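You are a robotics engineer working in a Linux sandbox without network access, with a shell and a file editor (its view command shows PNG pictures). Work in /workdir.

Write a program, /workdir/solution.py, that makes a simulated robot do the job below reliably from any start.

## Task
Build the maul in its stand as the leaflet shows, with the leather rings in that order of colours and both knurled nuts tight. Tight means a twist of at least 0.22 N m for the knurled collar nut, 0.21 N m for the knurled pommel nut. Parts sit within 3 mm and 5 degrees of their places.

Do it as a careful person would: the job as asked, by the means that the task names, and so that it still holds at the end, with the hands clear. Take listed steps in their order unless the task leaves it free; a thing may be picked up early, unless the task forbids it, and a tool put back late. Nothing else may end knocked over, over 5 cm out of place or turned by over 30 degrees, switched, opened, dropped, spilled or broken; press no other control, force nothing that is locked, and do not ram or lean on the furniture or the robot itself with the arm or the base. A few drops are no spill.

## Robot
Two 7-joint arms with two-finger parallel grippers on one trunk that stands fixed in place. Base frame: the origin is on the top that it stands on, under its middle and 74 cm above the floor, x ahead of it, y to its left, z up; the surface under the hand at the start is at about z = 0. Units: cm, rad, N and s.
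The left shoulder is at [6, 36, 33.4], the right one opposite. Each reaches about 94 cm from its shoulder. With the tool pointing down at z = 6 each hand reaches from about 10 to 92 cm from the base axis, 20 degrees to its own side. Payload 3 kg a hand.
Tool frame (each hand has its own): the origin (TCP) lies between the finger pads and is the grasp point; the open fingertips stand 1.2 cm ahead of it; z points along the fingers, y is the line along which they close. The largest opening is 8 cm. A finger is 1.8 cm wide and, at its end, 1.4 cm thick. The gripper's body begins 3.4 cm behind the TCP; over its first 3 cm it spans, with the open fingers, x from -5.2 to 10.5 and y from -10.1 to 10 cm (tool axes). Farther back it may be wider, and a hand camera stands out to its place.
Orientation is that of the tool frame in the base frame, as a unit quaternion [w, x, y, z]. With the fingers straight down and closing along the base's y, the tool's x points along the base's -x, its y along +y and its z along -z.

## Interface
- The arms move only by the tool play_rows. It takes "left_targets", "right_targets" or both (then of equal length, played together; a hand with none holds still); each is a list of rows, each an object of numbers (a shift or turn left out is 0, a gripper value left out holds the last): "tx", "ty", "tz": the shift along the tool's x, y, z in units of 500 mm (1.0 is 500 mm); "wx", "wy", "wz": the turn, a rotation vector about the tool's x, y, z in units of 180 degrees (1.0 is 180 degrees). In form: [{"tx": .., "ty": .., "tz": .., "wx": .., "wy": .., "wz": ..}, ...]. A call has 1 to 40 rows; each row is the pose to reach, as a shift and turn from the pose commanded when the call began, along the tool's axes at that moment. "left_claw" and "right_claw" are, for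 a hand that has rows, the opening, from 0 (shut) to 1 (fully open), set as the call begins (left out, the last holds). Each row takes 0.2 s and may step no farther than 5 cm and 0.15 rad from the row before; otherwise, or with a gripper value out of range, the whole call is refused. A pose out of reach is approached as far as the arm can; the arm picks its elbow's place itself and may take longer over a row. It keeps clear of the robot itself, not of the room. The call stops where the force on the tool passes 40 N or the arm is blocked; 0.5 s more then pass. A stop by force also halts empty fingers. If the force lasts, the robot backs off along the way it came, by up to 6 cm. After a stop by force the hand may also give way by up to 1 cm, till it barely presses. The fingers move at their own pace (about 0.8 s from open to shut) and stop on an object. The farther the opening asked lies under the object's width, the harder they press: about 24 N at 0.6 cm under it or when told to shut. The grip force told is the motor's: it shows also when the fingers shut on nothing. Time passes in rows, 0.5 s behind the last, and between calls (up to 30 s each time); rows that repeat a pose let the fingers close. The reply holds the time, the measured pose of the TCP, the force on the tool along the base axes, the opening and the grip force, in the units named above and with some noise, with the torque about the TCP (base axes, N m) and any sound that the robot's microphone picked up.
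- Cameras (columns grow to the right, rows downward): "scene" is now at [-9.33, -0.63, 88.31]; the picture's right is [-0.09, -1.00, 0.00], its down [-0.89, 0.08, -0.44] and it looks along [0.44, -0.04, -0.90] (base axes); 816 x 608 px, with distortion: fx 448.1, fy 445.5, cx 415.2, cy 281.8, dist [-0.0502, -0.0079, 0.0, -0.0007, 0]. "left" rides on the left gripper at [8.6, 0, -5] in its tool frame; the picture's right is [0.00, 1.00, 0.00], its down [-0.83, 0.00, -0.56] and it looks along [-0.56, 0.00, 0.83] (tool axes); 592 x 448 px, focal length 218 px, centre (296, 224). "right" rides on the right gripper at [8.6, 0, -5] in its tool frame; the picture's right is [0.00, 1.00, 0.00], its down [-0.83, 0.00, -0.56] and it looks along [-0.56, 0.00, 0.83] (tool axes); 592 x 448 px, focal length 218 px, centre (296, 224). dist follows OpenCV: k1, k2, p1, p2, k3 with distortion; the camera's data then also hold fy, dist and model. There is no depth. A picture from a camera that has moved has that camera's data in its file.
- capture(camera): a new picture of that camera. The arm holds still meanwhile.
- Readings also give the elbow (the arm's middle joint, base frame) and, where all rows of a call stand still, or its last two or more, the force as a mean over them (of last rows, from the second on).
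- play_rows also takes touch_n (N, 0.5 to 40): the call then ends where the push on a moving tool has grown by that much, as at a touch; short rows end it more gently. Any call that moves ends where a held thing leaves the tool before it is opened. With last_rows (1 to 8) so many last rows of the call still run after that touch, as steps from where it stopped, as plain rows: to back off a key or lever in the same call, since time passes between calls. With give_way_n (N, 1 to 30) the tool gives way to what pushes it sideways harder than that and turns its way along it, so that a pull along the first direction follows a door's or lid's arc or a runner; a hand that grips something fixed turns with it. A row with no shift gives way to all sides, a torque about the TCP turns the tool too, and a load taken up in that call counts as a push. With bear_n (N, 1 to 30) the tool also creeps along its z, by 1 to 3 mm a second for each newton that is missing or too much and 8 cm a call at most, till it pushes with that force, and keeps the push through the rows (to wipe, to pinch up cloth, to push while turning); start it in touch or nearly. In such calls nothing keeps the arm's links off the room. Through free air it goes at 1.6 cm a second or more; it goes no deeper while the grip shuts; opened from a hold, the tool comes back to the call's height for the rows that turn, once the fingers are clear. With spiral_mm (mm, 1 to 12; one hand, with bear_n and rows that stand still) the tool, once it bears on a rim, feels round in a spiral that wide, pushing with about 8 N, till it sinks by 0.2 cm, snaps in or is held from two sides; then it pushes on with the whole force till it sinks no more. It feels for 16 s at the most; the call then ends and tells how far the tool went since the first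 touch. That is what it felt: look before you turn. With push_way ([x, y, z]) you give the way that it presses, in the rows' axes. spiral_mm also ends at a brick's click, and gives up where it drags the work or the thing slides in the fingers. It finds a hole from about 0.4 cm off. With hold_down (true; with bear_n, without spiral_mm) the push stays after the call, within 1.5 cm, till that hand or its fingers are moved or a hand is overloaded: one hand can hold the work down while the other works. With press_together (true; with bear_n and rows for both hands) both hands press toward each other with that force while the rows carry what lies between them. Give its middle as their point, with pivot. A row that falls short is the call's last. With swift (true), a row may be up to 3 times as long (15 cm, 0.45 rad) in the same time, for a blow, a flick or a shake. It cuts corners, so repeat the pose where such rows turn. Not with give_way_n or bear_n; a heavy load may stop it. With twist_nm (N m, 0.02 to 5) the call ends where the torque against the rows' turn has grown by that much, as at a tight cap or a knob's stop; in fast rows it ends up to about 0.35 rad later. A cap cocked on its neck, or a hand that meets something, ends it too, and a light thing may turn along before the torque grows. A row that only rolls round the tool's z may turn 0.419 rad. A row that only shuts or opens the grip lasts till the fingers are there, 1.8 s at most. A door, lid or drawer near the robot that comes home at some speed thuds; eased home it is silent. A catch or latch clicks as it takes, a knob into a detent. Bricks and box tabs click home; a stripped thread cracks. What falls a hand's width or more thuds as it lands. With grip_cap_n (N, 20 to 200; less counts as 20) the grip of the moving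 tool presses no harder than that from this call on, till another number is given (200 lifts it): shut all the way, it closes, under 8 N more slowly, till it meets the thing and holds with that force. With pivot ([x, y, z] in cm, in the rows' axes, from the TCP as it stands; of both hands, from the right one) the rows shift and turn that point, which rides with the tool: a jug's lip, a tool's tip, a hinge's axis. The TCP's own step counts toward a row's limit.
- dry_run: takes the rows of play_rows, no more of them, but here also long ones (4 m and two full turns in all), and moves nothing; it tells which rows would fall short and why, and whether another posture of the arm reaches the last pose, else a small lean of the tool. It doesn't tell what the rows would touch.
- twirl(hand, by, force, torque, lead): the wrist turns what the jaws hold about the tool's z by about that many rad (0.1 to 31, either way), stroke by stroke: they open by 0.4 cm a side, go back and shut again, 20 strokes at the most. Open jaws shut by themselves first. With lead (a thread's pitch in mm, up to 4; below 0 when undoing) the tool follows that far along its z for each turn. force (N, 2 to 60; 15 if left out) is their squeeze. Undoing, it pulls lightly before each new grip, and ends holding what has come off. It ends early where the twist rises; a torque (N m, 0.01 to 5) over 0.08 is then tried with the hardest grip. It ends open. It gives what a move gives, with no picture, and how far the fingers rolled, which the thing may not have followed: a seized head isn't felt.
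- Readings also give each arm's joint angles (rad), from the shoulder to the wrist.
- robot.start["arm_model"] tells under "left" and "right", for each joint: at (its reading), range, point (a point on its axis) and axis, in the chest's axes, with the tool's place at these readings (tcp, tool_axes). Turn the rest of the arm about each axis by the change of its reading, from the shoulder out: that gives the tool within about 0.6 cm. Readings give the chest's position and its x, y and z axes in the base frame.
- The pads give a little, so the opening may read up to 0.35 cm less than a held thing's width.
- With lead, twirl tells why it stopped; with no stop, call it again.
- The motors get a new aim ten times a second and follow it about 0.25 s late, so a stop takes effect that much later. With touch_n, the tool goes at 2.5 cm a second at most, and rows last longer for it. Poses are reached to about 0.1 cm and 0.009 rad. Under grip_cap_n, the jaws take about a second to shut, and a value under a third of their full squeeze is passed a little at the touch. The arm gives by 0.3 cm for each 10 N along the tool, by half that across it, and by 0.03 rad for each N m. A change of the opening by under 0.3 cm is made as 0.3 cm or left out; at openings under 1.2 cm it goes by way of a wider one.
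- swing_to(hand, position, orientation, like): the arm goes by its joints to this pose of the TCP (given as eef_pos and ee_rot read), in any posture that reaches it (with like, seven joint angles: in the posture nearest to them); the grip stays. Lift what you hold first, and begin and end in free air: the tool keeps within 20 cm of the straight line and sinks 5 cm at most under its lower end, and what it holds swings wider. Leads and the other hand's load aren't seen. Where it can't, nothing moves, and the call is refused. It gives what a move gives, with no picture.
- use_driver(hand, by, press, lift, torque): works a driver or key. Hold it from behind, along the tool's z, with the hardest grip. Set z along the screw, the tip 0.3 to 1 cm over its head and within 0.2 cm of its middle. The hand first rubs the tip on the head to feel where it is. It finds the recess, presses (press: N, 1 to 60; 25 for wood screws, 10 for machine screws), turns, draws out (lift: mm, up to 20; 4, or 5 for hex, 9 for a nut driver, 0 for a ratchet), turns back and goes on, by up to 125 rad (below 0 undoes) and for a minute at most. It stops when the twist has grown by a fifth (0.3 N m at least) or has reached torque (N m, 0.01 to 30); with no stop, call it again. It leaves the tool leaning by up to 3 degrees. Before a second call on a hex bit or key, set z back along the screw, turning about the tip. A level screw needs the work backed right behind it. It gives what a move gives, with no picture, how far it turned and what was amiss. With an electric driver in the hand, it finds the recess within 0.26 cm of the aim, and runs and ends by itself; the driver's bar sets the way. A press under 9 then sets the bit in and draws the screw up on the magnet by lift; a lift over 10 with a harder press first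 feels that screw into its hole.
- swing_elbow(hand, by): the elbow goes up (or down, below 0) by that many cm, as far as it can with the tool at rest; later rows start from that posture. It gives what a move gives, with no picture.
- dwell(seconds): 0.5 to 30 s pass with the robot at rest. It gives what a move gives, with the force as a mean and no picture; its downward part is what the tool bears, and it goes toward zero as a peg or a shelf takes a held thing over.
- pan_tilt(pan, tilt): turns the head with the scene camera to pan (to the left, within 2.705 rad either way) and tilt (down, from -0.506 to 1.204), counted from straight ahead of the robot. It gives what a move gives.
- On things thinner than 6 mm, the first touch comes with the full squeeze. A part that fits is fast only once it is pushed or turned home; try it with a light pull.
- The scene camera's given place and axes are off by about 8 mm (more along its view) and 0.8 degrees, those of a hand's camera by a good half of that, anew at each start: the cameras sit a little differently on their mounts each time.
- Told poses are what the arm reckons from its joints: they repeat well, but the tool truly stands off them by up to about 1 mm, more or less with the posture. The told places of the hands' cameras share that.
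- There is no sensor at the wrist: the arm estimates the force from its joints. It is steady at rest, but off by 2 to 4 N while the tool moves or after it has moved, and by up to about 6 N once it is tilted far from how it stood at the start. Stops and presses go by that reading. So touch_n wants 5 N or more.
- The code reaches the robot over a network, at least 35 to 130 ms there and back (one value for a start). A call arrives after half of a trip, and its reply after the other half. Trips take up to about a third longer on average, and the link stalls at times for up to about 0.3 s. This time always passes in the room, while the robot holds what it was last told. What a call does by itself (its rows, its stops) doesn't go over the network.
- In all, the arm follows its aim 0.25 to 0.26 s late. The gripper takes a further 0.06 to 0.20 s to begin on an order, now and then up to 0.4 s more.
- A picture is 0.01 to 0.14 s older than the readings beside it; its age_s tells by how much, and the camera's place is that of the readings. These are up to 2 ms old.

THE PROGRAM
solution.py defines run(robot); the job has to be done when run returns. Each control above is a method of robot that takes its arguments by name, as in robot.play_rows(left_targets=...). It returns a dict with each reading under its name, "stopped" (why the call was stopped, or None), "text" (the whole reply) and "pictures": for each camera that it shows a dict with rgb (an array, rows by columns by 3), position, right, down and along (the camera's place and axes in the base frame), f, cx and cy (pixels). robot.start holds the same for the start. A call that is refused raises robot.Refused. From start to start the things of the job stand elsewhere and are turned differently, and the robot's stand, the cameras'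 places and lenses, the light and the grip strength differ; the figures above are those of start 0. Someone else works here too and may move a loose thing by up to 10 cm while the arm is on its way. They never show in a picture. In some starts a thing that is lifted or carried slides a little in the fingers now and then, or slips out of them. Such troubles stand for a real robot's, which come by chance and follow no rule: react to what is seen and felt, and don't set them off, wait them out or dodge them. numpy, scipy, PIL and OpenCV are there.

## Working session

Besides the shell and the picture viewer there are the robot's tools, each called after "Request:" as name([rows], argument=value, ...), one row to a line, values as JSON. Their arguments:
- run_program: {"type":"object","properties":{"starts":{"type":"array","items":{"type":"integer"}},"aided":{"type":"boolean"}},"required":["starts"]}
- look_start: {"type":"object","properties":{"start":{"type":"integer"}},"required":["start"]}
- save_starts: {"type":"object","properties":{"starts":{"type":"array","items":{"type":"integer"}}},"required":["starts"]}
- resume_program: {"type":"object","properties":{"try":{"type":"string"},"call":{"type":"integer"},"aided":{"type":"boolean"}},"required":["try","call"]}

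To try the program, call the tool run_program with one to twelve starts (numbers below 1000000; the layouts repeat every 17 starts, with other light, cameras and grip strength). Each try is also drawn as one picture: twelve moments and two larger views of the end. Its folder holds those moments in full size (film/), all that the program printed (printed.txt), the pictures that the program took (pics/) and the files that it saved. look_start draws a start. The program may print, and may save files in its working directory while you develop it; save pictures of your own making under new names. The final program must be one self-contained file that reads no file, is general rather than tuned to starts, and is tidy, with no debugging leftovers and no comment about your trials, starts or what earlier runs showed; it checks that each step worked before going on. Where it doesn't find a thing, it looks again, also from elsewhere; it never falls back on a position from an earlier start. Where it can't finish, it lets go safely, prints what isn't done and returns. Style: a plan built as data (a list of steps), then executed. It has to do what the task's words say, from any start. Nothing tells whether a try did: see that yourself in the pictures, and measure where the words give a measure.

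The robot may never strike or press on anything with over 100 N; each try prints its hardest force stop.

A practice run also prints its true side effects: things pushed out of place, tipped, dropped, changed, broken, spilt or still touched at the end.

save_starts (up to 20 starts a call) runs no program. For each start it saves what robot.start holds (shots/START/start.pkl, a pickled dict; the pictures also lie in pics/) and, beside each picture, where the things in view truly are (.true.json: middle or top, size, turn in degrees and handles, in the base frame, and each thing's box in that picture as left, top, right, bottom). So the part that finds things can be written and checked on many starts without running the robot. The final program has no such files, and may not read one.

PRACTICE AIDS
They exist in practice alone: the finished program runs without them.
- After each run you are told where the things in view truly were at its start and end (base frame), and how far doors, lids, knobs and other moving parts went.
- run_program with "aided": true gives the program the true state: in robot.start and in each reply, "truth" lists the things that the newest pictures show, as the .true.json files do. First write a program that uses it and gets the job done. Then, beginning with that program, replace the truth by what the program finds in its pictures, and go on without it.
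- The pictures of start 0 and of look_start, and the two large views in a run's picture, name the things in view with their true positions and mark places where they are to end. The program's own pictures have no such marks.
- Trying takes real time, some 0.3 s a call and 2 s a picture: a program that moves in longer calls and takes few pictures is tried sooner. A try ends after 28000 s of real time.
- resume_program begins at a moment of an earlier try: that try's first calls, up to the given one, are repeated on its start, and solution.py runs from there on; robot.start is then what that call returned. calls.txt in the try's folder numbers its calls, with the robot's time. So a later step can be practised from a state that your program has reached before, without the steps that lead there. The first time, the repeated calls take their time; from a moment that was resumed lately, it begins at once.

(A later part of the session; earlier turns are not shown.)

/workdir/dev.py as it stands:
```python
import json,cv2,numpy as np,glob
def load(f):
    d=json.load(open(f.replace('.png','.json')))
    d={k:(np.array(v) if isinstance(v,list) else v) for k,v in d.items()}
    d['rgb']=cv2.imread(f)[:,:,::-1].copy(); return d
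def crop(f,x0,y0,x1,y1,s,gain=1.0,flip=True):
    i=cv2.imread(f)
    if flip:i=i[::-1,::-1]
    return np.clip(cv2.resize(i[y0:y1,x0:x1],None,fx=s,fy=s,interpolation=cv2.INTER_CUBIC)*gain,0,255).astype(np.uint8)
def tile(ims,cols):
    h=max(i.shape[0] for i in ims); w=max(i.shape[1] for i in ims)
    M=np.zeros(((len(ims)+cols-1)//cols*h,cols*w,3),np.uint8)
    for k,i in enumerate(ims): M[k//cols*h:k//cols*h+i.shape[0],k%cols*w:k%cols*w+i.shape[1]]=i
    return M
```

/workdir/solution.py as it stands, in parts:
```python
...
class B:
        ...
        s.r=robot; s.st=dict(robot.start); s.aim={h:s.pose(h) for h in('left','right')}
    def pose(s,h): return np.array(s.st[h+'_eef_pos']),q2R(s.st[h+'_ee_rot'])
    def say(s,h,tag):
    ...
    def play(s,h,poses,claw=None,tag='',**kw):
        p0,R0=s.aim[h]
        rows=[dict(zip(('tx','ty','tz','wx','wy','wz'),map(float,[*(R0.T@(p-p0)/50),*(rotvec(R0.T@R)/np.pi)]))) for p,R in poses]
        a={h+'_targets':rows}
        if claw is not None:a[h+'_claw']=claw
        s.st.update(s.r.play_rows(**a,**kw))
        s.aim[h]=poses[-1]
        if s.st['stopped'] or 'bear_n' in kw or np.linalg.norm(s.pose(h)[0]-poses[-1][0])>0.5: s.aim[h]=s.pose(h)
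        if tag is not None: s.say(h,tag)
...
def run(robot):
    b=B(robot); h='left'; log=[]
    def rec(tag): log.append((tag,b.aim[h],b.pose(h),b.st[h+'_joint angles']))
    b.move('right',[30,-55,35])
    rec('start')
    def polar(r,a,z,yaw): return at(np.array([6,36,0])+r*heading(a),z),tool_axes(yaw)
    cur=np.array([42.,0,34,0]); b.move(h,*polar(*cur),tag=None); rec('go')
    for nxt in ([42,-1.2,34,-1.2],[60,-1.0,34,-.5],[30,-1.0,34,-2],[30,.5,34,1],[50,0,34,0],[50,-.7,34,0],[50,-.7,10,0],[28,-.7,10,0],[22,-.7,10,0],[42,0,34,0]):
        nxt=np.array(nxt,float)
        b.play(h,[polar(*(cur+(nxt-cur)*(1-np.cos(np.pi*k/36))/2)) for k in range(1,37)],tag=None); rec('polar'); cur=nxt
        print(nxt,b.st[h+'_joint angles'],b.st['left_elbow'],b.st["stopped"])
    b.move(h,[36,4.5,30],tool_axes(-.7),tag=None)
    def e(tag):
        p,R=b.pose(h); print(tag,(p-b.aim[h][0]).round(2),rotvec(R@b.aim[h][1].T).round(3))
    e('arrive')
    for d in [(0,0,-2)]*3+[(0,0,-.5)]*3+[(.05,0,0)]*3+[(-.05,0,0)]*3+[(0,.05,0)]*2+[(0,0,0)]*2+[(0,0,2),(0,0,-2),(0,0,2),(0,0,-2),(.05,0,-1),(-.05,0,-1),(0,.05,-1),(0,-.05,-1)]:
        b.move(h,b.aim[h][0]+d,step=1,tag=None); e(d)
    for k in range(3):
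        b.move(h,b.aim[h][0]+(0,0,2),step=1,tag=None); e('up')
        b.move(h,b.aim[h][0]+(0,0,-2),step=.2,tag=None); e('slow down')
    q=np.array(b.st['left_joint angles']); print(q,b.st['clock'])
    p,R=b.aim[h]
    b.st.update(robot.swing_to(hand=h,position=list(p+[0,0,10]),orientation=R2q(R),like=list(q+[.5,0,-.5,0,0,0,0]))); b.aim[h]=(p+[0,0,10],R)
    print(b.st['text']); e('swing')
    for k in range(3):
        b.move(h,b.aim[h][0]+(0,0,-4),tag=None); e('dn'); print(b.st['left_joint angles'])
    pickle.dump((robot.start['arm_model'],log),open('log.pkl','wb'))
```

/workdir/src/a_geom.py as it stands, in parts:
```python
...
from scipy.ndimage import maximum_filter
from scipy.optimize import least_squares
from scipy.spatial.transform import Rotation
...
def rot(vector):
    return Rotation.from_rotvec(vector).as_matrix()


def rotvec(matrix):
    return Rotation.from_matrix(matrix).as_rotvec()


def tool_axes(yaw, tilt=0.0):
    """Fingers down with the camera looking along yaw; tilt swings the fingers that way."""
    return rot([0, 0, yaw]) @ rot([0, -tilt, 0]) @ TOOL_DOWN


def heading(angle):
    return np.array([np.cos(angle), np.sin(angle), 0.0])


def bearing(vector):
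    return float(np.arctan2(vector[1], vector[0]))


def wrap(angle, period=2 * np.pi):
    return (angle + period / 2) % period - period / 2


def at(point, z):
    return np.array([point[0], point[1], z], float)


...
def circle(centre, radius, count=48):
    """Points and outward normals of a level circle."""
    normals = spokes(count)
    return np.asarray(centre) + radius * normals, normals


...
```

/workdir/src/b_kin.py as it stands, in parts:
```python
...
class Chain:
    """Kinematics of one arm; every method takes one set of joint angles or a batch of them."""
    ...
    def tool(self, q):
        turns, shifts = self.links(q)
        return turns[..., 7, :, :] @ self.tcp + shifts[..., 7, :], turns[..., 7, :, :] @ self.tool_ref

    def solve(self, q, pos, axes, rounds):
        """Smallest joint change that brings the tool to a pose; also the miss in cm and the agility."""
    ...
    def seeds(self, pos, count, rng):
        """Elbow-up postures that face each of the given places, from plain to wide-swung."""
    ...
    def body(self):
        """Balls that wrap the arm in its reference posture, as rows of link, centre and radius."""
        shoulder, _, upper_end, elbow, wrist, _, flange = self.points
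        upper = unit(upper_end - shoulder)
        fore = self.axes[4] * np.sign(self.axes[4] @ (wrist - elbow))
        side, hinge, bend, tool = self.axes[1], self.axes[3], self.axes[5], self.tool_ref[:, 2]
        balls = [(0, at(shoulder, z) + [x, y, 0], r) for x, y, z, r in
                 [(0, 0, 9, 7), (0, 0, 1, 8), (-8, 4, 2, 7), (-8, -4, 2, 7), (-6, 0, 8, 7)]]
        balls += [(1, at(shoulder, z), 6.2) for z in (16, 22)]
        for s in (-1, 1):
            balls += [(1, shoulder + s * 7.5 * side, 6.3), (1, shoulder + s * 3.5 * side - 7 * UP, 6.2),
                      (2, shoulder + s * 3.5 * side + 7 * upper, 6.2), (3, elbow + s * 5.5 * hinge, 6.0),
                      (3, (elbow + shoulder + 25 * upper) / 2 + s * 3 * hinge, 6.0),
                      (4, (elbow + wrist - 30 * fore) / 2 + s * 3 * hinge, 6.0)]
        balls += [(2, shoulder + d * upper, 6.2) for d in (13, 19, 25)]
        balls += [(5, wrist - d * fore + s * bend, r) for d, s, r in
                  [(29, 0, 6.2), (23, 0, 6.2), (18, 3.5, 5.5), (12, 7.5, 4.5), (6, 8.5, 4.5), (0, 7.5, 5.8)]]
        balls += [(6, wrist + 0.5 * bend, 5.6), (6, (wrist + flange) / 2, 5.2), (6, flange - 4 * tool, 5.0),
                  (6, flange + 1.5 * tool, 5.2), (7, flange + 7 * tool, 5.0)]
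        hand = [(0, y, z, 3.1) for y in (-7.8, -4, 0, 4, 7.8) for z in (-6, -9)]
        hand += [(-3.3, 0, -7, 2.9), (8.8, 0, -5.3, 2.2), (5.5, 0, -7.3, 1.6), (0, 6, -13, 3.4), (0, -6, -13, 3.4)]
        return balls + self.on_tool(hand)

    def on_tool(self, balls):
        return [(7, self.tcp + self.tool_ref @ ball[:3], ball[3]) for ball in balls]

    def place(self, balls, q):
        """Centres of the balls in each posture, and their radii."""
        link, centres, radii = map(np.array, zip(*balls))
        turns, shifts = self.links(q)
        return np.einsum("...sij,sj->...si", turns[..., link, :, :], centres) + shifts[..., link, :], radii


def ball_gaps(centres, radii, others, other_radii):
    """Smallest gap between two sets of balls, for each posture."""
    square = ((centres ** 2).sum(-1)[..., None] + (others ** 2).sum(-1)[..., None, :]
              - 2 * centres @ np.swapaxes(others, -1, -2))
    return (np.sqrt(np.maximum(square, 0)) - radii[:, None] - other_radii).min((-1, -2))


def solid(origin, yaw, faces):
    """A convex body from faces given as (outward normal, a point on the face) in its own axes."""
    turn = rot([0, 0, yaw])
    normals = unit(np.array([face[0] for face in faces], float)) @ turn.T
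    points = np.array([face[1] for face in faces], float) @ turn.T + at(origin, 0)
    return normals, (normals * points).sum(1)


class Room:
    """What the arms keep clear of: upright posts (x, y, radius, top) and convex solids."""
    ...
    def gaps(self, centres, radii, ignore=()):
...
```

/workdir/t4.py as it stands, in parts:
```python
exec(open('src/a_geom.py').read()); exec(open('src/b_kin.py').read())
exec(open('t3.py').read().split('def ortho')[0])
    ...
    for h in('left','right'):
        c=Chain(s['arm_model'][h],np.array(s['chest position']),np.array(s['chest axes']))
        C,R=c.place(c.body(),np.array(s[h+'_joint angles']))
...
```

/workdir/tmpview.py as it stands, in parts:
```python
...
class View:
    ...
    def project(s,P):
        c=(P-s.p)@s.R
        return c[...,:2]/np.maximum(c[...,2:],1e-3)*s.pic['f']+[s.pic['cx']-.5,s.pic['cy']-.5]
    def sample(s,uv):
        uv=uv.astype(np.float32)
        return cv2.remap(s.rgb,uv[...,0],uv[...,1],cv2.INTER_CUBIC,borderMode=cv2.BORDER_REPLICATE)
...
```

View /workdir/v/a.png

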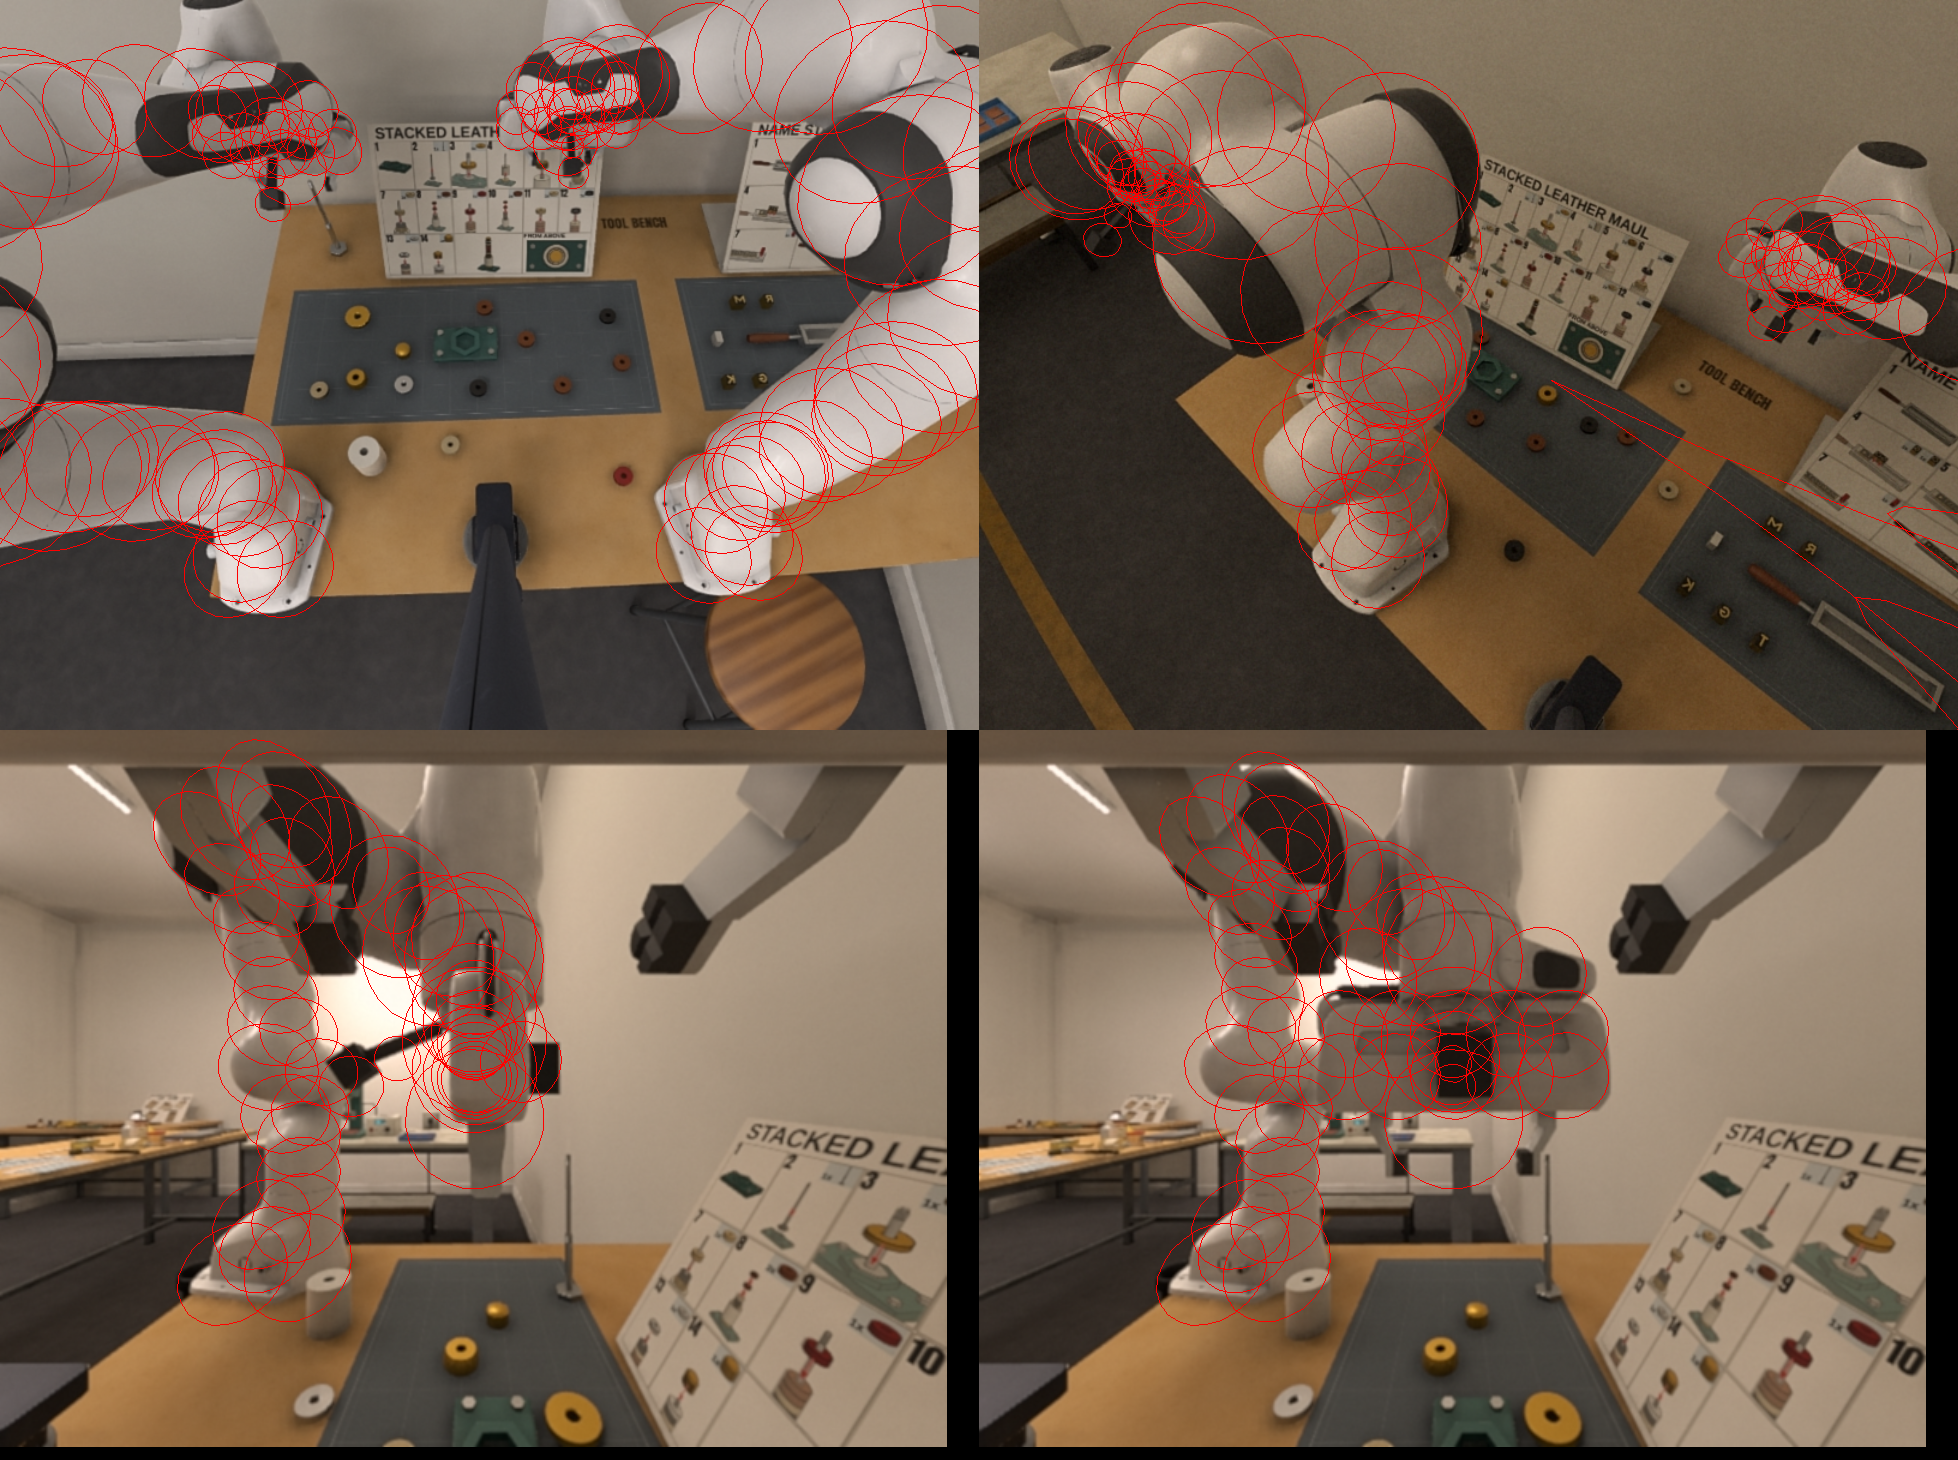

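```bash
cd /workdir; python3 - <<'E'
s=open('src/b_kin.py').read()
s=s.replace("shoulder, _, upper_end, elbow, wrist, _, flange = self.points","shoulder, _, upper_end, elbow, wrist, _, _ = self.points")
s=s.replace("""        balls = [(0, at(shoulder""","""        roll = self.tcp + ((wrist - self.tcp) @ tool) * tool
        balls = [(0, at(shoulder""")
s=s.replace("""        balls += [(6, wrist + 0.5 * bend, 5.6), (6, (wrist + flange) / 2, 5.2), (6, flange - 4 * tool, 5.0),
                  (6, flange + 1.5 * tool, 5.2), (7, flange + 7 * tool, 5.0)]""","""        balls += [(6, wrist + 0.5 * bend, 5.6), (6, (wrist + roll) / 2, 5.2)]
        balls += [(6, roll + d * tool, 5.0) for d in (-5, -1, 3, 7)]""")
open('src/b_kin.py','w').write(s)
E
cat > src/c_arm.py <<'E'

# ---------------------------------------------------------------- moving an arm


class Halt(Exception):
    """The job cannot go on."""


class Retry(Exception):
    """A step went wrong in a way that a fresh attempt may cure."""


class Arm:
    """One arm: its readings, the pose last commanded, and motions that are checked before they run."""

    SELF_MARGIN = 1.0
    MIN_SLACK = 0.1

    def __init__(self, robot, readings, name, room):
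        self.robot, self.readings, self.name, self.room = robot, readings, name, room
        self.chain = Chain(readings["arm_model"][name], np.array(readings["chest position"]),
                           np.array(readings["chest axes"]))
        self.balls = self.chain.body()
        self.rng = np.random.default_rng(0)
        self.aim = self.pos, self.axes
        self.other = None
        self.load = []
        self.mount = np.zeros(6)

    @property
    def pos(self):
        return np.array(self.readings[self.name + "_eef_pos"], float)

    @property
    def axes(self):
        return Rotation.from_quat(np.roll(self.readings[self.name + "_ee_rot"], -1)).as_matrix()

    @property
    def joints(self):
        return np.array(self.readings[self.name + "_joint angles"], float)

    @property
    def width(self):
        return self.readings[self.name + "_width"]

    @property
    def force(self):
        return np.array(self.readings[self.name + "_force"], float)

    @property
    def moment(self):
        return np.array(self.readings[self.name + "_moment"], float)

    def send(self, control, **arguments):
        try:
            reply = getattr(self.robot, control)(**arguments)
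        except self.robot.Refused as refusal:
            raise Retry(f"{control} was refused: {refusal}") from None
        self.readings.update(reply)
        return reply

    # Rows

    def rows(self, poses):
        pos, axes = self.aim
        keys = ("tx", "ty", "tz", "wx", "wy", "wz")
        return [dict(zip(keys, map(float, [*((p - pos) @ axes / 50), *(rotvec(axes.T @ a) / np.pi)])))
                for p, a in poses]

    def follow(self, poses, opening=None, **options):
        """Play the poses as rows; true if the last one was reached with no stop."""
        if opening is not None:
            options[self.name + "_claw"] = float(np.clip(opening / 8, 0, 1))
        for first in range(0, len(poses), 40):
            batch = poses[first:first + 40]
            reply = self.send("play_rows", **{self.name + "_targets": self.rows(batch)}, **options)
            pos, axes = batch[-1]
            turned = np.linalg.norm(rotvec(axes.T @ self.axes)) < 0.02
            short = "out of reach" in reply["text"] or np.linalg.norm(pos - self.pos) > 0.8
            if reply["stopped"] or short or "bear_n" in options:
                self.aim = self.pos, axes if turned else self.axes
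                return False
            self.aim = pos, axes
        return True

    def line(self, pos, axes=None, pace=4.0, **options):
        """Move straight to a pose, easing in and out, by at most pace cm a row."""
        start, start_axes = self.aim
        turn = rotvec(start_axes.T @ (start_axes if axes is None else axes))
        count = int(np.ceil(np.pi / 2 * max(np.linalg.norm(pos - start) / pace, np.linalg.norm(turn) / 0.13, 0.1)))
        shares = (1 - np.cos(np.pi * np.arange(1, count + 1) / count)) / 2
        return self.follow([(start + s * (pos - start), start_axes @ rot(s * turn)) for s in [*shares, 1.0]],
                           **options)

    def reach(self, pos, axes=None, **options):
        if not self.line(pos, axes, **options):
            raise Retry(f"the {self.name} hand was held up on its way")

    def settle(self, pos, within=0.035):
        """Work off the last fraction of a millimetre that friction leaves, as seen from above."""
        for _ in range(5):
            miss = at(pos - self.pos, 0)
            if np.linalg.norm(miss) < within:
                return
            self.reach(self.aim[0] + 0.7 * miss)

    def touch_down(self, z, force=6.0, pace=0.4):
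        """Sink to a height; true if nothing was met."""
        return self.line(at(self.aim[0], z), pace=pace, touch_n=force)

    def grip(self, opening, **options):
        self.follow([self.aim] * 2, opening, **options)

    # Clearance and planning

    def clearance(self, q, opening=None, ignore=()):
        """Room left around the arm and its load in each posture, in cm."""
        half = (self.width if opening is None else opening) / 2
        fingers = [(x, s * (half + y), z, r) for s in (-1, 1)
                   for x, y, z, r in [(0.4, 0.7, 0.5, 0.8), (-0.4, 0.7, 0.5, 0.8), (0, 1, -0.9, 1.2), (0, 1.7, -2.4, 1.4)]]
        balls = self.balls + self.chain.on_tool(fingers + self.load)
        link = np.array([ball[0] for ball in balls])
        centres, radii = self.chain.place(balls, q)
        others, other_radii = self.other.chain.place(self.other.balls, self.other.joints)
        moving, far, near = link >= 2, link >= 6, link <= 1
        bulky = moving & (np.arange(len(balls)) < len(self.balls))
        return np.min([self.room.gaps(centres[:, moving], radii[moving], ignore),
                       (centres[:, bulky, 2] - radii[bulky]).min(1) + 1.0,
                       ball_gaps(centres[:, moving], radii[moving], others, other_radii) - self.SELF_MARGIN,
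                       ball_gaps(centres[:, far], radii[far], centres[:, near], radii[near]) - self.SELF_MARGIN], 0)

    def trace(self, q, pos, axes, opening, ignore):
        """Follow tool paths from postures as the controller would: end postures and the worst margins."""
        room, slack, agility = np.full((3, len(q)), np.inf)
        for step in range(pos.shape[1]):
            q, miss, nimble = self.chain.solve(q, pos[:, step], axes[:, step], 3)
            room = np.minimum(room, np.where(miss < 0.1, self.clearance(q, opening, ignore), -50))
            slack, agility = np.minimum(slack, self.chain.slack(q)), np.minimum(agility, nimble)
        return q, room, slack, agility

    def rank(self, paths, opening=None, ignore=(), bias=0.0, seeds=6):
        """Ways to run the given tool paths, best first, as (merit, path number, first posture)."""
        pos = np.array([[p for p, _ in path] for path in paths])
        axes = np.array([[a for _, a in path] for path in paths])
        number = np.repeat(np.arange(len(paths)), seeds)
        q = self.chain.seeds(pos[:, -1], seeds, self.rng)
        q, miss, _ = self.chain.solve(q, pos[number, -1], axes[number, -1], 30)
        q, number = q[miss < 0.05], number[miss < 0.05]
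        if not len(q):
            return []
        q, room, slack, agility = self.trace(q, pos[number, ::-1], axes[number, ::-1], opening, ignore)
        merit = (np.minimum(room, 1.5) + 0.4 * np.minimum(room, 4.0) + 4 * np.minimum(slack, 0.35)
                 + 2 * np.minimum(agility, 0.6) - 0.5 * np.abs(q[:, 4]) - 0.5 * np.abs(wrap(q[:, 2]))
                 - 0.1 * np.abs(q - self.joints).max(1) + (np.zeros(len(paths)) + bias)[number])
        good = np.flatnonzero((room > 0) & (slack > self.MIN_SLACK) & (agility > 0.08))
        return [(merit[i], number[i], q[i]) for i in good[np.argsort(-merit[good])]]

    def can_follow(self, path, opening=None, ignore=()):
        """Whether the tool path can be run from the present posture."""
        _, room, slack, _ = self.trace(self.joints[None], np.array([[p for p, _ in path]]),
                                       np.array([[a for _, a in path]]), opening, ignore)
        return room[0] > -0.3 and slack[0] > 0.03

    def route(self, goal):
        """Postures leading to the goal, found among random ones with the hand held high."""
        ends = np.array([self.joints, goal])
        wanted = min(2.5, self.clearance(ends).min() - 0.3)

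        def free(a, b):
            q = np.linspace(a, b, int(np.abs(a - b).max() / 0.04) + 2)
            return self.clearance(q).min() > wanted and self.chain.tool(q)[1][:, 2, 2].max() < steepest

        steepest = max(-0.85, self.chain.tool(ends)[1][:, 2, 2].max() + 0.1)
        if free(*ends):
            return [goal]
        q = ends[0] + self.rng.uniform(-0.15, 1.15, (300, 1)) * (ends[1] - ends[0])
        pos, axes = self.chain.tool(q + self.rng.normal(0, 0.2, q.shape))
        pos[:, 2] = self.rng.uniform(26, 48, len(q))
        upright = np.array([tool_axes(bearing(-a[:, 0])) for a in axes])
        q, miss, _ = self.chain.solve(q, pos, upright, 15)
        nodes = np.concatenate([ends, q[(miss < 0.1) & (self.clearance(q) > wanted)]])
        lengths = np.linalg.norm(nodes[:, None] - nodes, axis=2) + 0.5
        known = set()
        for _ in range(400):
            before = dijkstra(lengths, indices=1, return_predecessors=True)[1]
            if before[0] < 0:
                break
            way = [0]
            while way[-1] != 1:
                way.append(before[way[-1]])
            for a, b in zip(way, way[1:]):
                if (a, b) not in known and not free(nodes[a], nodes[b]):
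                    lengths[a, b] = lengths[b, a] = np.inf
                    break
                known.add((a, b))
            else:
                return list(nodes[way[1:]])
        raise Retry(f"the {self.name} arm finds no clear way")

    def swing(self, goal, pose=None):
        """Travel by the joints to a posture, in legs short enough to keep to the checked route."""
        stops = [self.joints]
        for posture in self.route(goal):
            for legs in range(1, 8):
                way = self.chain.tool(np.linspace(stops[-1], posture, 2 * legs + 1))[0]
                bulge = way[1::2] - (way[:-1:2] + way[2::2]) / 2
                if np.linalg.norm(bulge, axis=1).max() < 9 and bulge[:, 2].min() > -3:
                    break
            stops += list(np.linspace(stops[-1], posture, legs + 1)[1:])
        for posture in stops[1:]:
            pos, axes = pose if pose is not None and posture is stops[-1] else self.chain.tool(posture)
            orientation = np.roll(Rotation.from_matrix(axes).as_quat(), 1)
            reply = self.send("swing_to", hand=self.name, position=pos.tolist(), orientation=orientation.tolist(),
                              like=posture.tolist())
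            if reply["stopped"] or np.linalg.norm(self.pos - pos) > 1.0:
                self.aim = self.pos, self.axes
                raise Retry(f"the {self.name} arm was stopped on its way")
            self.aim = pos, axes
E
sed -i 's/^from scipy.optimize import least_squares/from scipy.optimize import least_squares\nfrom scipy.sparse.csgraph import dijkstra/' src/a_geom.py
cat > devlib.py <<'E'

class Spy:
    def __init__(s,robot,verbose=True): s.r=robot; s.start=robot.start; s.Refused=robot.Refused; s.n=0; s.verbose=verbose
    def __getattr__(s,k):
        def f(**a):
            t=getattr(s.r,k)(**a); s.n+=1
            h=a.get('hand') or ('left' if 'left_targets' in a else 'right' if 'right_targets' in a else None)
            extra=[l[:230] for l in t['text'].split('\n') if not l.startswith(('left_','right_','clock','chest','head pan','left joints','right joints','taken'))]
            if h and 'clock' in t and (s.verbose or extra):
                print(f"#{s.n} {t['clock']} {k[:5]} {h[0]}",t[h+'_eef_pos'],'F',t[h+'_force'],'M',t[h+'_moment'],'w',t[h+'_width'],t[h+'_grip_force'],*extra, ('dq',np.abs(np.array(a['like'])-t[h+'_joint angles']).max().round(2)) if 'like' in a else '')
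            elif extra: print(f'#{s.n}',k,*extra)
            return t
        return f
def show_truth(robot,*names):
    for x in robot.capture(camera='scene')['truth']:
        if any(n in x['name'] for n in names): print('   TRUE',x['name'],x['centre'],x['yaw'],x['tilt'],x['foot_top_z'])
def mkarms(robot):
    room=Room(); rd=dict(robot.start)
    L,R=Arm(robot,rd,'left',room),Arm(robot,rd,'right',room); L.other,R.other=R,L
    return room,L,R
def goto(arm,poses,**k):
    o=arm.rank([[p] for p in poses],**k); m,i,q=o[0]; arm.swing(q,poses[i])
def park(arm):
    s=np.sign(arm.chain.shoulder[1]); a=s*2.0
    goto(arm,[(at(arm.chain.shoulder+45*heading(a),40),tool_axes(a))],seeds=1)
E
cat src/a_geom.py src/b_kin.py src/c_arm.py devlib.py > solution.py; cat >> solution.py <<'E'
def run(robot):
    robot=Spy(robot); room,L,R=mkarms(robot)
    room.solids['wall']=solid((72,0),0,[((-1,0,0),(0,0,0))]); room.posts['mast']=(0,0,12,90)
    room.solids['leaf']=solid((50,0),0,[((-1,0,0),(0,0,0)),((0,0,1),(0,0,27))]); room.posts['core']=(48,28,2,21)
    for a in (L,R): a.reach(at(a.pos,36)); park(a)
    robot.capture(camera='scene')
    goto(L,[(np.array([22,22,22.]),tool_axes(-2.2,.6))],seeds=20); robot.capture(camera='left')
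    goto(L,[(np.array([28,8,22.]),tool_axes(-2.9,.3))],seeds=20); robot.capture(camera='left')
    park(L)
    goto(R,[(np.array([55,-32,33.]),tool_axes(1.57,.3))],seeds=20); robot.capture(camera='right')
    goto(R,[(np.array([35,-20,30.]),tool_axes(0,0))],seeds=20); robot.capture(camera='right')
    goto(R,[(np.array([30,-10,40.]),tool_axes(2.6,.9))],seeds=20); robot.capture(camera='right')
E
```

```text
(no output)
```

Request:
run_program(starts=[3], aided=true)

```text
start 3: the program crashed; ended at 16 s after 8 calls; force stops 0; side effects: none; picture: runs/010_start3/film.png
truly, at the start (base frame, cm): maul core middle [48.0, 28.2, 10.2], turned -66.0 degrees; wide brass washer middle [43.1, 8.9, 0.4], turned -110.0 degrees; nylon head middle [16.0, 22.0, 3.0], turned -4.0 degrees; black leather ring middle [43.3, -4.4, 0.5], turned 80.0 degrees; cream leather ring middle [27.8, -10.2, 0.5], turned -105.0 degrees; brown leather ring middle [43.2, -21.6, 0.5], turned 3.0 degrees; brown leather ring middle [31.1, -33.7, 0.5], turned 71.0 degrees; red leather ring middle [12.2, -8.8, 0.5], turned 14.0 degrees; brown leather ring middle [24.9, -3.8, 0.5], turned 69.0 degrees; brown leather ring middle [15.6, 4.4, 0.5], turned -171.0 degrees; cream leather ring middle [28.1, 5.1, 0.5], turned 71.0 degrees; black leather ring middle [42.3, 2.7, 0.5], turned 180.0 degrees; butt plate middle [19.2, 10.7, 0.4], turned -65.0 degrees; knurled collar nut middle [32.9, 16.0, 0.8], turned 140.0 degrees; knurled pommel nut middle [37.3, 22.5, 1.1], turned 149.0 degrees; maul leaflet middle [59.4, -2.8, 13.3], turned -93.0 degrees
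truly, at the end (base frame, cm): maul core middle [48.0, 28.2, 10.2], turned -66.0 degrees; wide brass washer middle [43.1, 8.9, 0.4], turned -110.0 degrees; nylon head middle [16.0, 22.0, 3.0], turned -4.0 degrees; black leather ring middle [43.3, -4.4, 0.5], turned 80.0 degrees; cream leather ring middle [27.8, -10.2, 0.5], turned -105.0 degrees; brown leather ring middle [43.2, -21.6, 0.5], turned 3.0 degrees; brown leather ring middle [31.1, -33.7, 0.5], turned 71.0 degrees; red leather ring middle [12.2, -8.8, 0.5], turned 14.0 degrees; brown leather ring middle [24.9, -3.8, 0.5], turned 69.0 degrees; brown leather ring middle [15.6, 4.4, 0.5], turned -171.0 degrees; cream leather ring middle [28.1, 5.1, 0.5], turned 71.0 degrees; black leather ring middle [42.3, 2.7, 0.5], turned 180.0 degrees; butt plate middle [19.2, 10.7, 0.4], turned -65.0 degrees; knurled collar nut middle [32.9, 16.0, 0.8], turned 140.0 degrees; knurled pommel nut middle [37.3, 22.5, 1.1], turned 149.0 degrees
#1 1.6 play_ l [48.15, 21.81, 36.0] F [0.8, 1.3, -2.1] M [-0.19, 0.21, -0.06] w 8.0 0.1 
#2 4.6 swing l [36.14, 68.95, 38.46] F [0.9, 1.7, 0.3] M [-0.26, 0.16, -0.11] w 8.0 0.1 ('dq', np.float64(0.01))
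#3 7.5 swing l [-12.68, 76.92, 40.01] F [0.0, 1.2, 0.5] M [-0.23, 0.03, 0.0] w 8.0 0.0 ('dq', np.float64(0.07))
#4 8.4 play_ r [61.44, -18.44, 35.98] F [0.0, -0.5, -0.6] M [-0.02, -0.22, 0.29] w 8.0 0.0 
#5 11.1 swing r [54.34, -59.84, 38.04] F [0.0, -1.2, -1.0] M [0.04, -0.13, 0.1] w 8.0 0.0 ('dq', np.float64(0.05))
#6 13.8 swing r [22.57, -82.61, 39.27] F [0.4, -1.1, -1.1] M [-0.12, -0.03, 0.06] w 8.0 0.1 ('dq', np.float64(0.05))
#7 15.9 swing r [-12.67, -76.86, 39.95] F [0.0, -1.6, -1.2] M [0.16, -0.14, 0.09] w 8.0 0.0 ('dq', np.float64(0.07))
Traceback (most recent call last):
  File "solution.py", line 453, in run
    goto(L,[(np.array([22,22,22.]),tool_axes(-2.2,.6))],seeds=20); robot.capture(camera='left')
    ~~~~^^^^^^^^^^^^^^^^^^^^^^^^^^^^^^^^^^^^^^^^^^^^^^^^^^^^^^^^^
  File "solution.py", line 443, in goto
    o=arm.rank([[p] for p in poses],**k); m,i,q=o[0]; arm.swing(q,poses[i])
                                                ~^^^
IndexError: list index out of range
```

```bash
cd /workdir; python3 - <<'E'
s=open('solution.py').read()
i=s.index("    goto(L,[(np.array([22,22,22.])")
s=s[:i]+'''    def look(arm,target,bear,dist,z,tilt):
        P=[(at(np.array(target)-d*heading(b),z),tool_axes(b,tilt)) for b in bear for d in dist]
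        try: goto(arm,P,seeds=12); robot.capture(camera=arm.name)
        except IndexError: print('none')
    look(L,(0,0,0),np.arange(-2.6,-1.4,.2),(22,26,30),25,0.2)
    park(L)
    look(R,(0,0,0),np.arange(1.5,2.7,.2),(22,26,30),27,0.3)
    look(R,(58,-10,0),np.arange(1.3,1.8,.1),(28,32),33,0.2)
    look(R,(55,-25,0),[0],(18,22),30,0)
'''
open('solution.py','w').write(s)
E
```

```text
(no output)
```

Request:
run_program(starts=[3], aided=true)

```text
start 3: the program ran to its end; ended at 32 s after 18 calls; force stops 0; side effects: none; picture: runs/011_start3/film.png
truly, at the start (base frame, cm): maul core middle [48.0, 28.2, 10.2], turned -66.0 degrees; wide brass washer middle [43.1, 8.9, 0.4], turned -110.0 degrees; nylon head middle [16.0, 22.0, 3.0], turned -4.0 degrees; black leather ring middle [43.3, -4.4, 0.5], turned 80.0 degrees; cream leather ring middle [27.8, -10.2, 0.5], turned -105.0 degrees; brown leather ring middle [43.2, -21.6, 0.5], turned 3.0 degrees; brown leather ring middle [31.1, -33.7, 0.5], turned 71.0 degrees; red leather ring middle [12.2, -8.8, 0.5], turned 14.0 degrees; brown leather ring middle [24.9, -3.8, 0.5], turned 69.0 degrees; brown leather ring middle [15.6, 4.4, 0.5], turned -171.0 degrees; cream leather ring middle [28.1, 5.1, 0.5], turned 71.0 degrees; black leather ring middle [42.3, 2.7, 0.5], turned 180.0 degrees; butt plate middle [19.2, 10.7, 0.4], turned -65.0 degrees; knurled collar nut middle [32.9, 16.0, 0.8], turned 140.0 degrees; knurled pommel nut middle [37.3, 22.5, 1.1], turned 149.0 degrees; maul leaflet middle [59.4, -2.8, 13.3], turned -93.0 degrees
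truly, at the end (base frame, cm): maul core middle [48.0, 28.2, 10.2], turned -66.0 degrees; wide brass washer middle [43.1, 8.9, 0.4], turned -110.0 degrees; nylon head middle [16.0, 22.0, 3.0], turned -4.0 degrees; black leather ring middle [43.3, -4.4, 0.5], turned 80.0 degrees; cream leather ring middle [27.8, -10.2, 0.5], turned -105.0 degrees; brown leather ring middle [43.2, -21.6, 0.5], turned 3.0 degrees; brown leather ring middle [31.1, -33.7, 0.5], turned 71.0 degrees; red leather ring middle [12.2, -8.8, 0.5], turned 14.0 degrees; brown leather ring middle [24.9, -3.8, 0.5], turned 69.0 degrees; brown leather ring middle [15.6, 4.4, 0.5], turned -171.0 degrees; cream leather ring middle [28.1, 5.1, 0.5], turned 71.0 degrees; black leather ring middle [42.3, 2.7, 0.5], turned 180.0 degrees; butt plate middle [19.2, 10.7, 0.4], turned -65.0 degrees; knurled collar nut middle [32.9, 16.0, 0.8], turned 140.0 degrees; knurled pommel nut middle [37.3, 22.5, 1.1], turned 149.0 degrees; blank spacer middle [35.0, -43.5, 1.1], turned -90.0 degrees
#1 1.6 play_ l [48.15, 21.81, 36.0] F [0.8, 1.3, -2.1] M [-0.19, 0.21, -0.06] w 8.0 0.1 
#2 4.0 swing l [36.02, 69.07, 38.45] F [1.0, 1.6, 0.3] M [-0.22, 0.18, -0.09] w 8.0 0.1 ('dq', np.float64(0.0))
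#3 6.8 swing l [-12.65, 76.93, 39.99] F [2.0, 1.3, -2.1] M [-0.23, 0.26, 0.0] w 8.0 0.0 ('dq', np.float64(0.07))
#4 7.8 play_ r [61.43, -18.44, 36.03] F [-0.2, -1.9, -2.3] M [0.09, 0.0, -0.11] w 8.0 0.0 
#5 10.5 swing r [54.25, -59.87, 38.01] F [0.5, -2.2, -0.7] M [0.26, -0.18, 0.11] w 8.0 0.0 ('dq', np.float64(0.05))
#6 13.2 swing r [22.62, -82.62, 39.26] F [1.0, -1.0, 0.0] M [-0.07, -0.05, 0.22] w 8.0 0.1 ('dq', np.float64(0.04))
#7 15.3 swing r [-12.73, -76.84, 39.96] F [-1.5, -1.8, -0.1] M [0.22, -0.49, -0.03] w 8.0 0.0 ('dq', np.float64(0.06))
none
#9 16.9 swing l [-12.74, 76.95, 39.98] F [1.6, 2.8, -1.8] M [-0.41, 0.25, 0.0] w 8.0 0.0 ('dq', np.float64(0.07))
#10 19.9 swing r [25.84, -71.3, 35.66] F [-0.1, -1.5, -1.2] M [-0.04, -0.13, 0.11] w 8.0 0.1 ('dq', np.float64(0.04))
#11 22.1 swing r [41.8, -40.12, 31.29] F [0.4, -1.6, -1.1] M [0.09, -0.17, 0.11] w 8.0 0.0 ('dq', np.float64(0.01))
#12 24.3 swing r [27.12, -12.78, 27.0] F [0.6, -1.3, -1.7] M [0.12, 0.02, 0.2] w 8.0 0.0 ('dq', np.float64(0.01))
#14 26.0 swing r [46.62, -26.45, 33.47] F [-2.3, -0.7, -2.0] M [-0.07, -0.26, 0.05] w 8.0 0.0 ('dq', np.float64(0.02))
#15 28.0 swing r [53.24, -37.52, 33.03] F [0.4, -0.8, -0.8] M [0.08, -0.03, -0.01] w 8.0 0.0 ('dq', np.float64(0.01))
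#17 32.1 swing r [36.98, -24.95, 29.97] F [0.8, -1.4, -2.1] M [0.11, -0.12, 0.18] w 8.0 0.1 ('dq', np.float64(0.01))
```

```bash
cd /workdir; python3 - <<'E'
from dev import *
d=sorted(glob.glob('runs/*'))[-1]
fs=sorted(glob.glob(d+'/pics/*.png'))[3:]; print(fs)
cv2.imwrite('v/a.png',tile([cv2.resize(cv2.imread(f),(592,448)) if 'scene' in f else crop(f,0,0,592,448,1,1.3) for f in fs],3))
E
```

```text
['runs/011_start3/pics/010_scene.png', 'runs/011_start3/pics/016_right.png', 'runs/011_start3/pics/020_right.png', 'runs/011_start3/pics/022_right.png']
```

View /workdir/v/a.png

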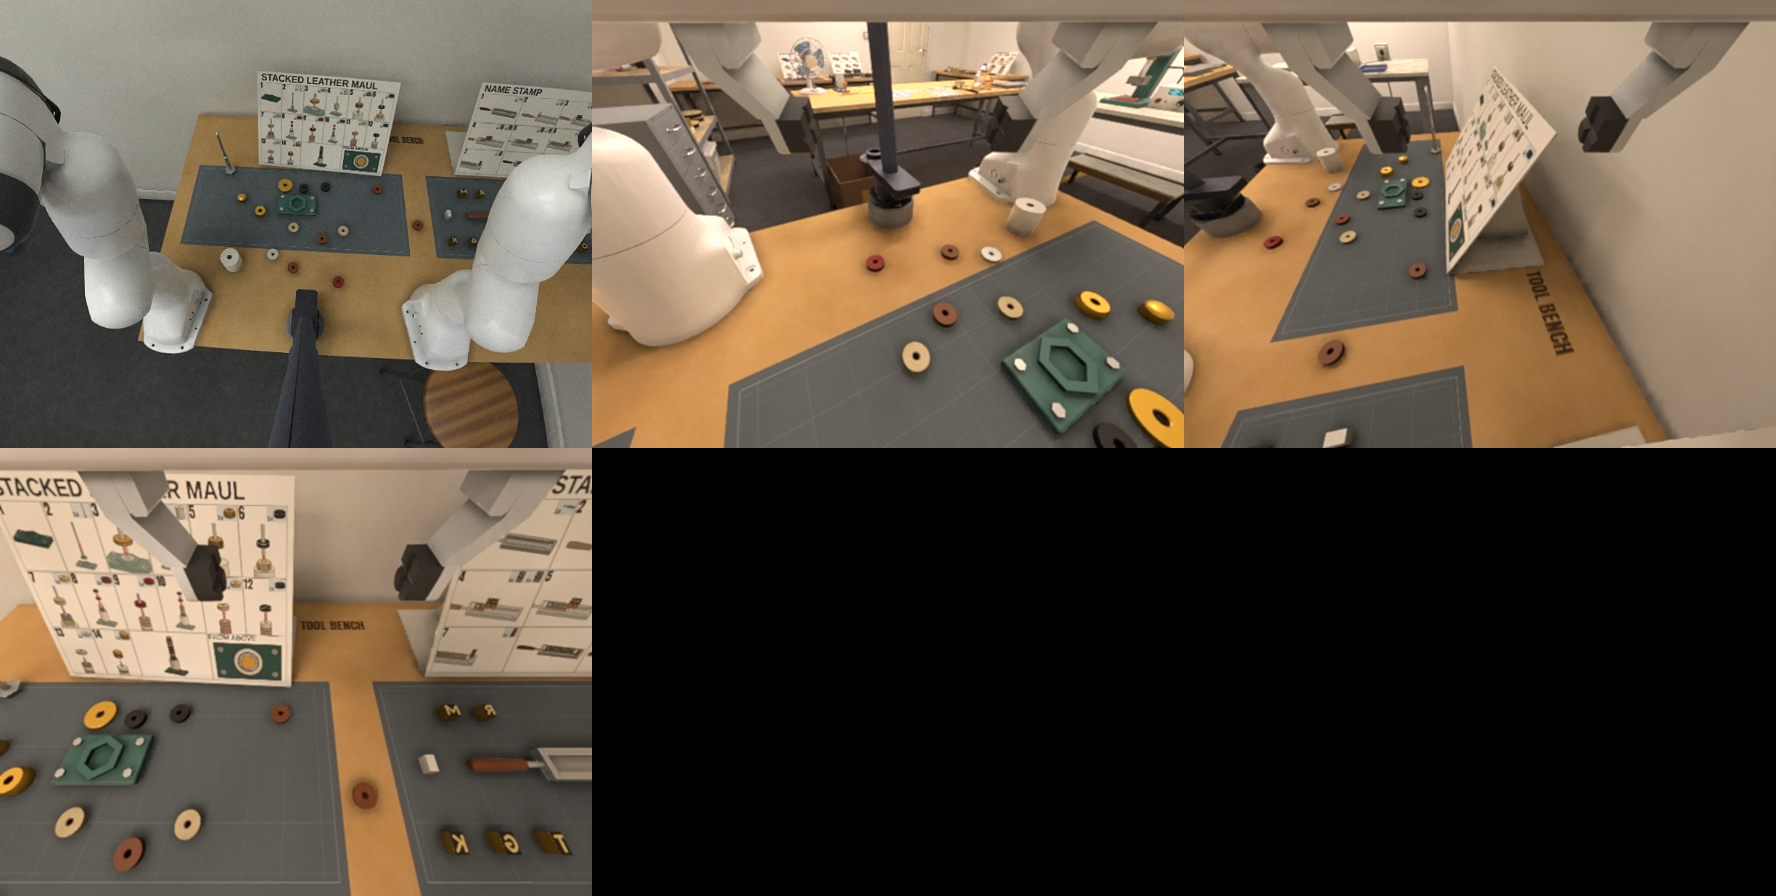

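```bash
cd /workdir; cat > t5.py <<'E'
exec(open('tmpview.py').read())
p='runs/011_start3/pics/'
def plane(f,y,x0,x1,z1,s):
    v=View(load(p+f)); X,Z=np.meshgrid(np.arange(x0,x1,s),np.arange(z1,-2,-s))
    i=np.clip(v.sample(v.project(np.stack([X,X*0+y,Z],-1)))[:,:,::-1]*1.5,0,255).astype(np.uint8).copy()
    for x in range(x0,x1,5):
        for z in range(0,z1,5): cv2.circle(i,(int((x-x0)/s),int((z1-z)/s)),2,(0,0,255),-1)
    return i
cv2.imwrite('v/a.png',tile([plane('016_right.png',0,-15,15,35,.06),plane('020_right.png',-23.8,45,75,35,.06)],2))
E
python3 t5.py
```

```text
(no output)
```

View /workdir/v/a.png

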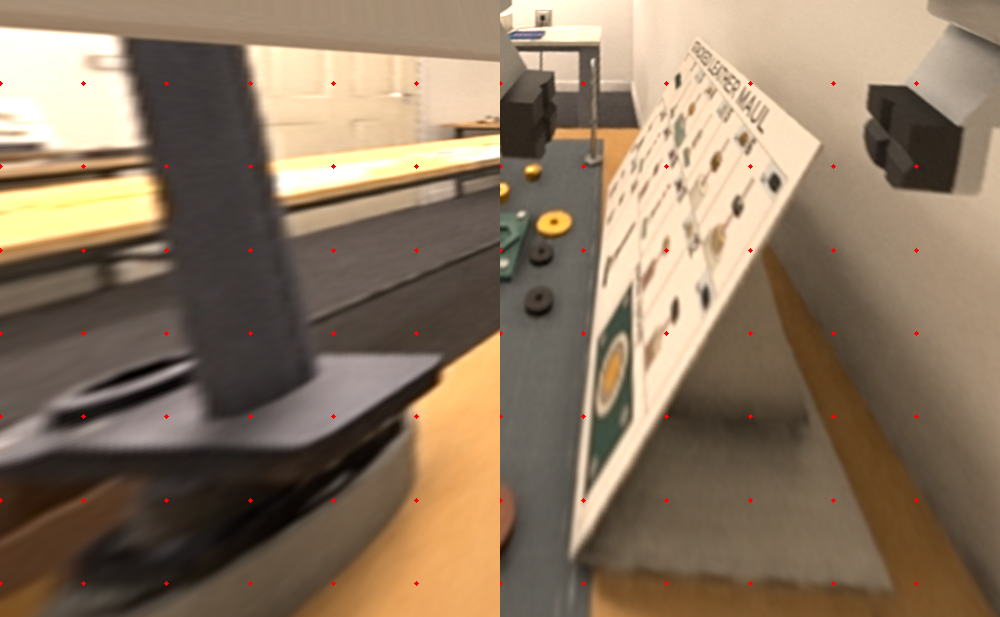

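```bash
cd /workdir
cat > proto.py <<'E'
def setup(robot,S,leaf):
    room,L,R=mkarms(robot)
    room.solids['wall']=solid(S,0,[((-1,0,0),(36.5,0,0))])
    room.posts['foot']=(0,0,6,7)
    room.solids['bracket']=solid((0,0),0,[((1,0,0),(7,0,0)),((-1,0,0),(-10,0,0)),((0,1,0),(0,2.8,0)),((0,-1,0),(0,-2.8,0)),((0,0,1),(0,0,11))])
    room.solids['pole']=solid((0,0),0,[((1,0,.2),(3,0,11)),((-1,0,-.2),(-2.5,0,11)),((0,1,0),(0,2.3,0)),((0,-1,0),(0,-2.3,0))])
    room.solids['leaf']=solid(leaf,0,[((-.866,0,.5),(-10.5,0,0)),((0,0,1),(0,0,27.5)),((0,1,0),(0,22,0)),((0,-1,0),(0,-22,0))])
    room.solids['leaf2']=solid(S,0,[((-.866,0,.5),(14,0,0)),((0,0,1),(0,0,27.5)),((0,1,0),(0,-52,0))])
    room.solids['stand']=solid(S,0,[((1,0,0),(3.4,0,0)),((-1,0,0),(-3.4,0,0)),((0,1,0),(0,5.8,0)),((0,-1,0),(0,-5.8,0)),((0,0,1),(0,0,2))])
    room.posts['rod']=(*S,.8,22)
    return room,L,R
YAWS=np.radians(np.arange(0,360,15))
def put(robot,arm,S,xy,r,h,gz,seat,name):
    op=2*r+1.4
    P=[[(at(xy,z),tool_axes(y)) for z in (15,10,gz)] for y in YAWS]
    m,i,q=arm.rank(P,op)[0]; arm.swing(q,P[i][0])
    arm.reach(at(xy,gz+4),opening=op); robot.capture(camera=arm.name)
    arm.touch_down(gz); arm.grip(0); arm.reach(at(xy,15))
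    arm.load=[(0,0,gz-z,r) for z in np.arange(h/2 if h<3 else 2,h,2)]
    P=[[(at(S,z),tool_axes(y)) for z in (24+gz,19)] for y in YAWS]
    m,i,q=arm.rank(P,ignore=('rod',))[0]; arm.swing(q,P[i][0]); arm.load=[]
    robot.capture(camera=arm.name)
    arm.reach(at(S,22.2+gz)); arm.settle(S)
    arm.touch_down(max(19,seat+gz-.1)); robot.capture(camera=arm.name)
    if name=='pommel': return
    arm.grip(op); arm.reach(at(S,27)); show_truth(robot,'core',name)
E
cat src/a_geom.py src/b_kin.py src/c_arm.py devlib.py proto.py > solution.py; cat >> solution.py <<'E'
def run(robot):
    robot=Spy(robot); S=np.array([36.,4.5]); room,L,R=setup(robot,S,(61,-.6))
    L.grip(3); L.reach(at(S,28)); park(R)
    S3=at(S,0)
    put(robot,L,S,(42.87,25.65),2.4,.8,1.35,2.2,'washer'); park(L)
    put(robot,R,S,(14.1,20.8),2.6,6,5.2,3,'head'); park(R)
    put(robot,L,S,(29.4,24.6),1.65,1.6,1.35,9,'collar')
E
sed -i 's/arm.settle(S)/arm.settle(at(S,0))/' solution.py proto.py
```

```text
(no output)
```

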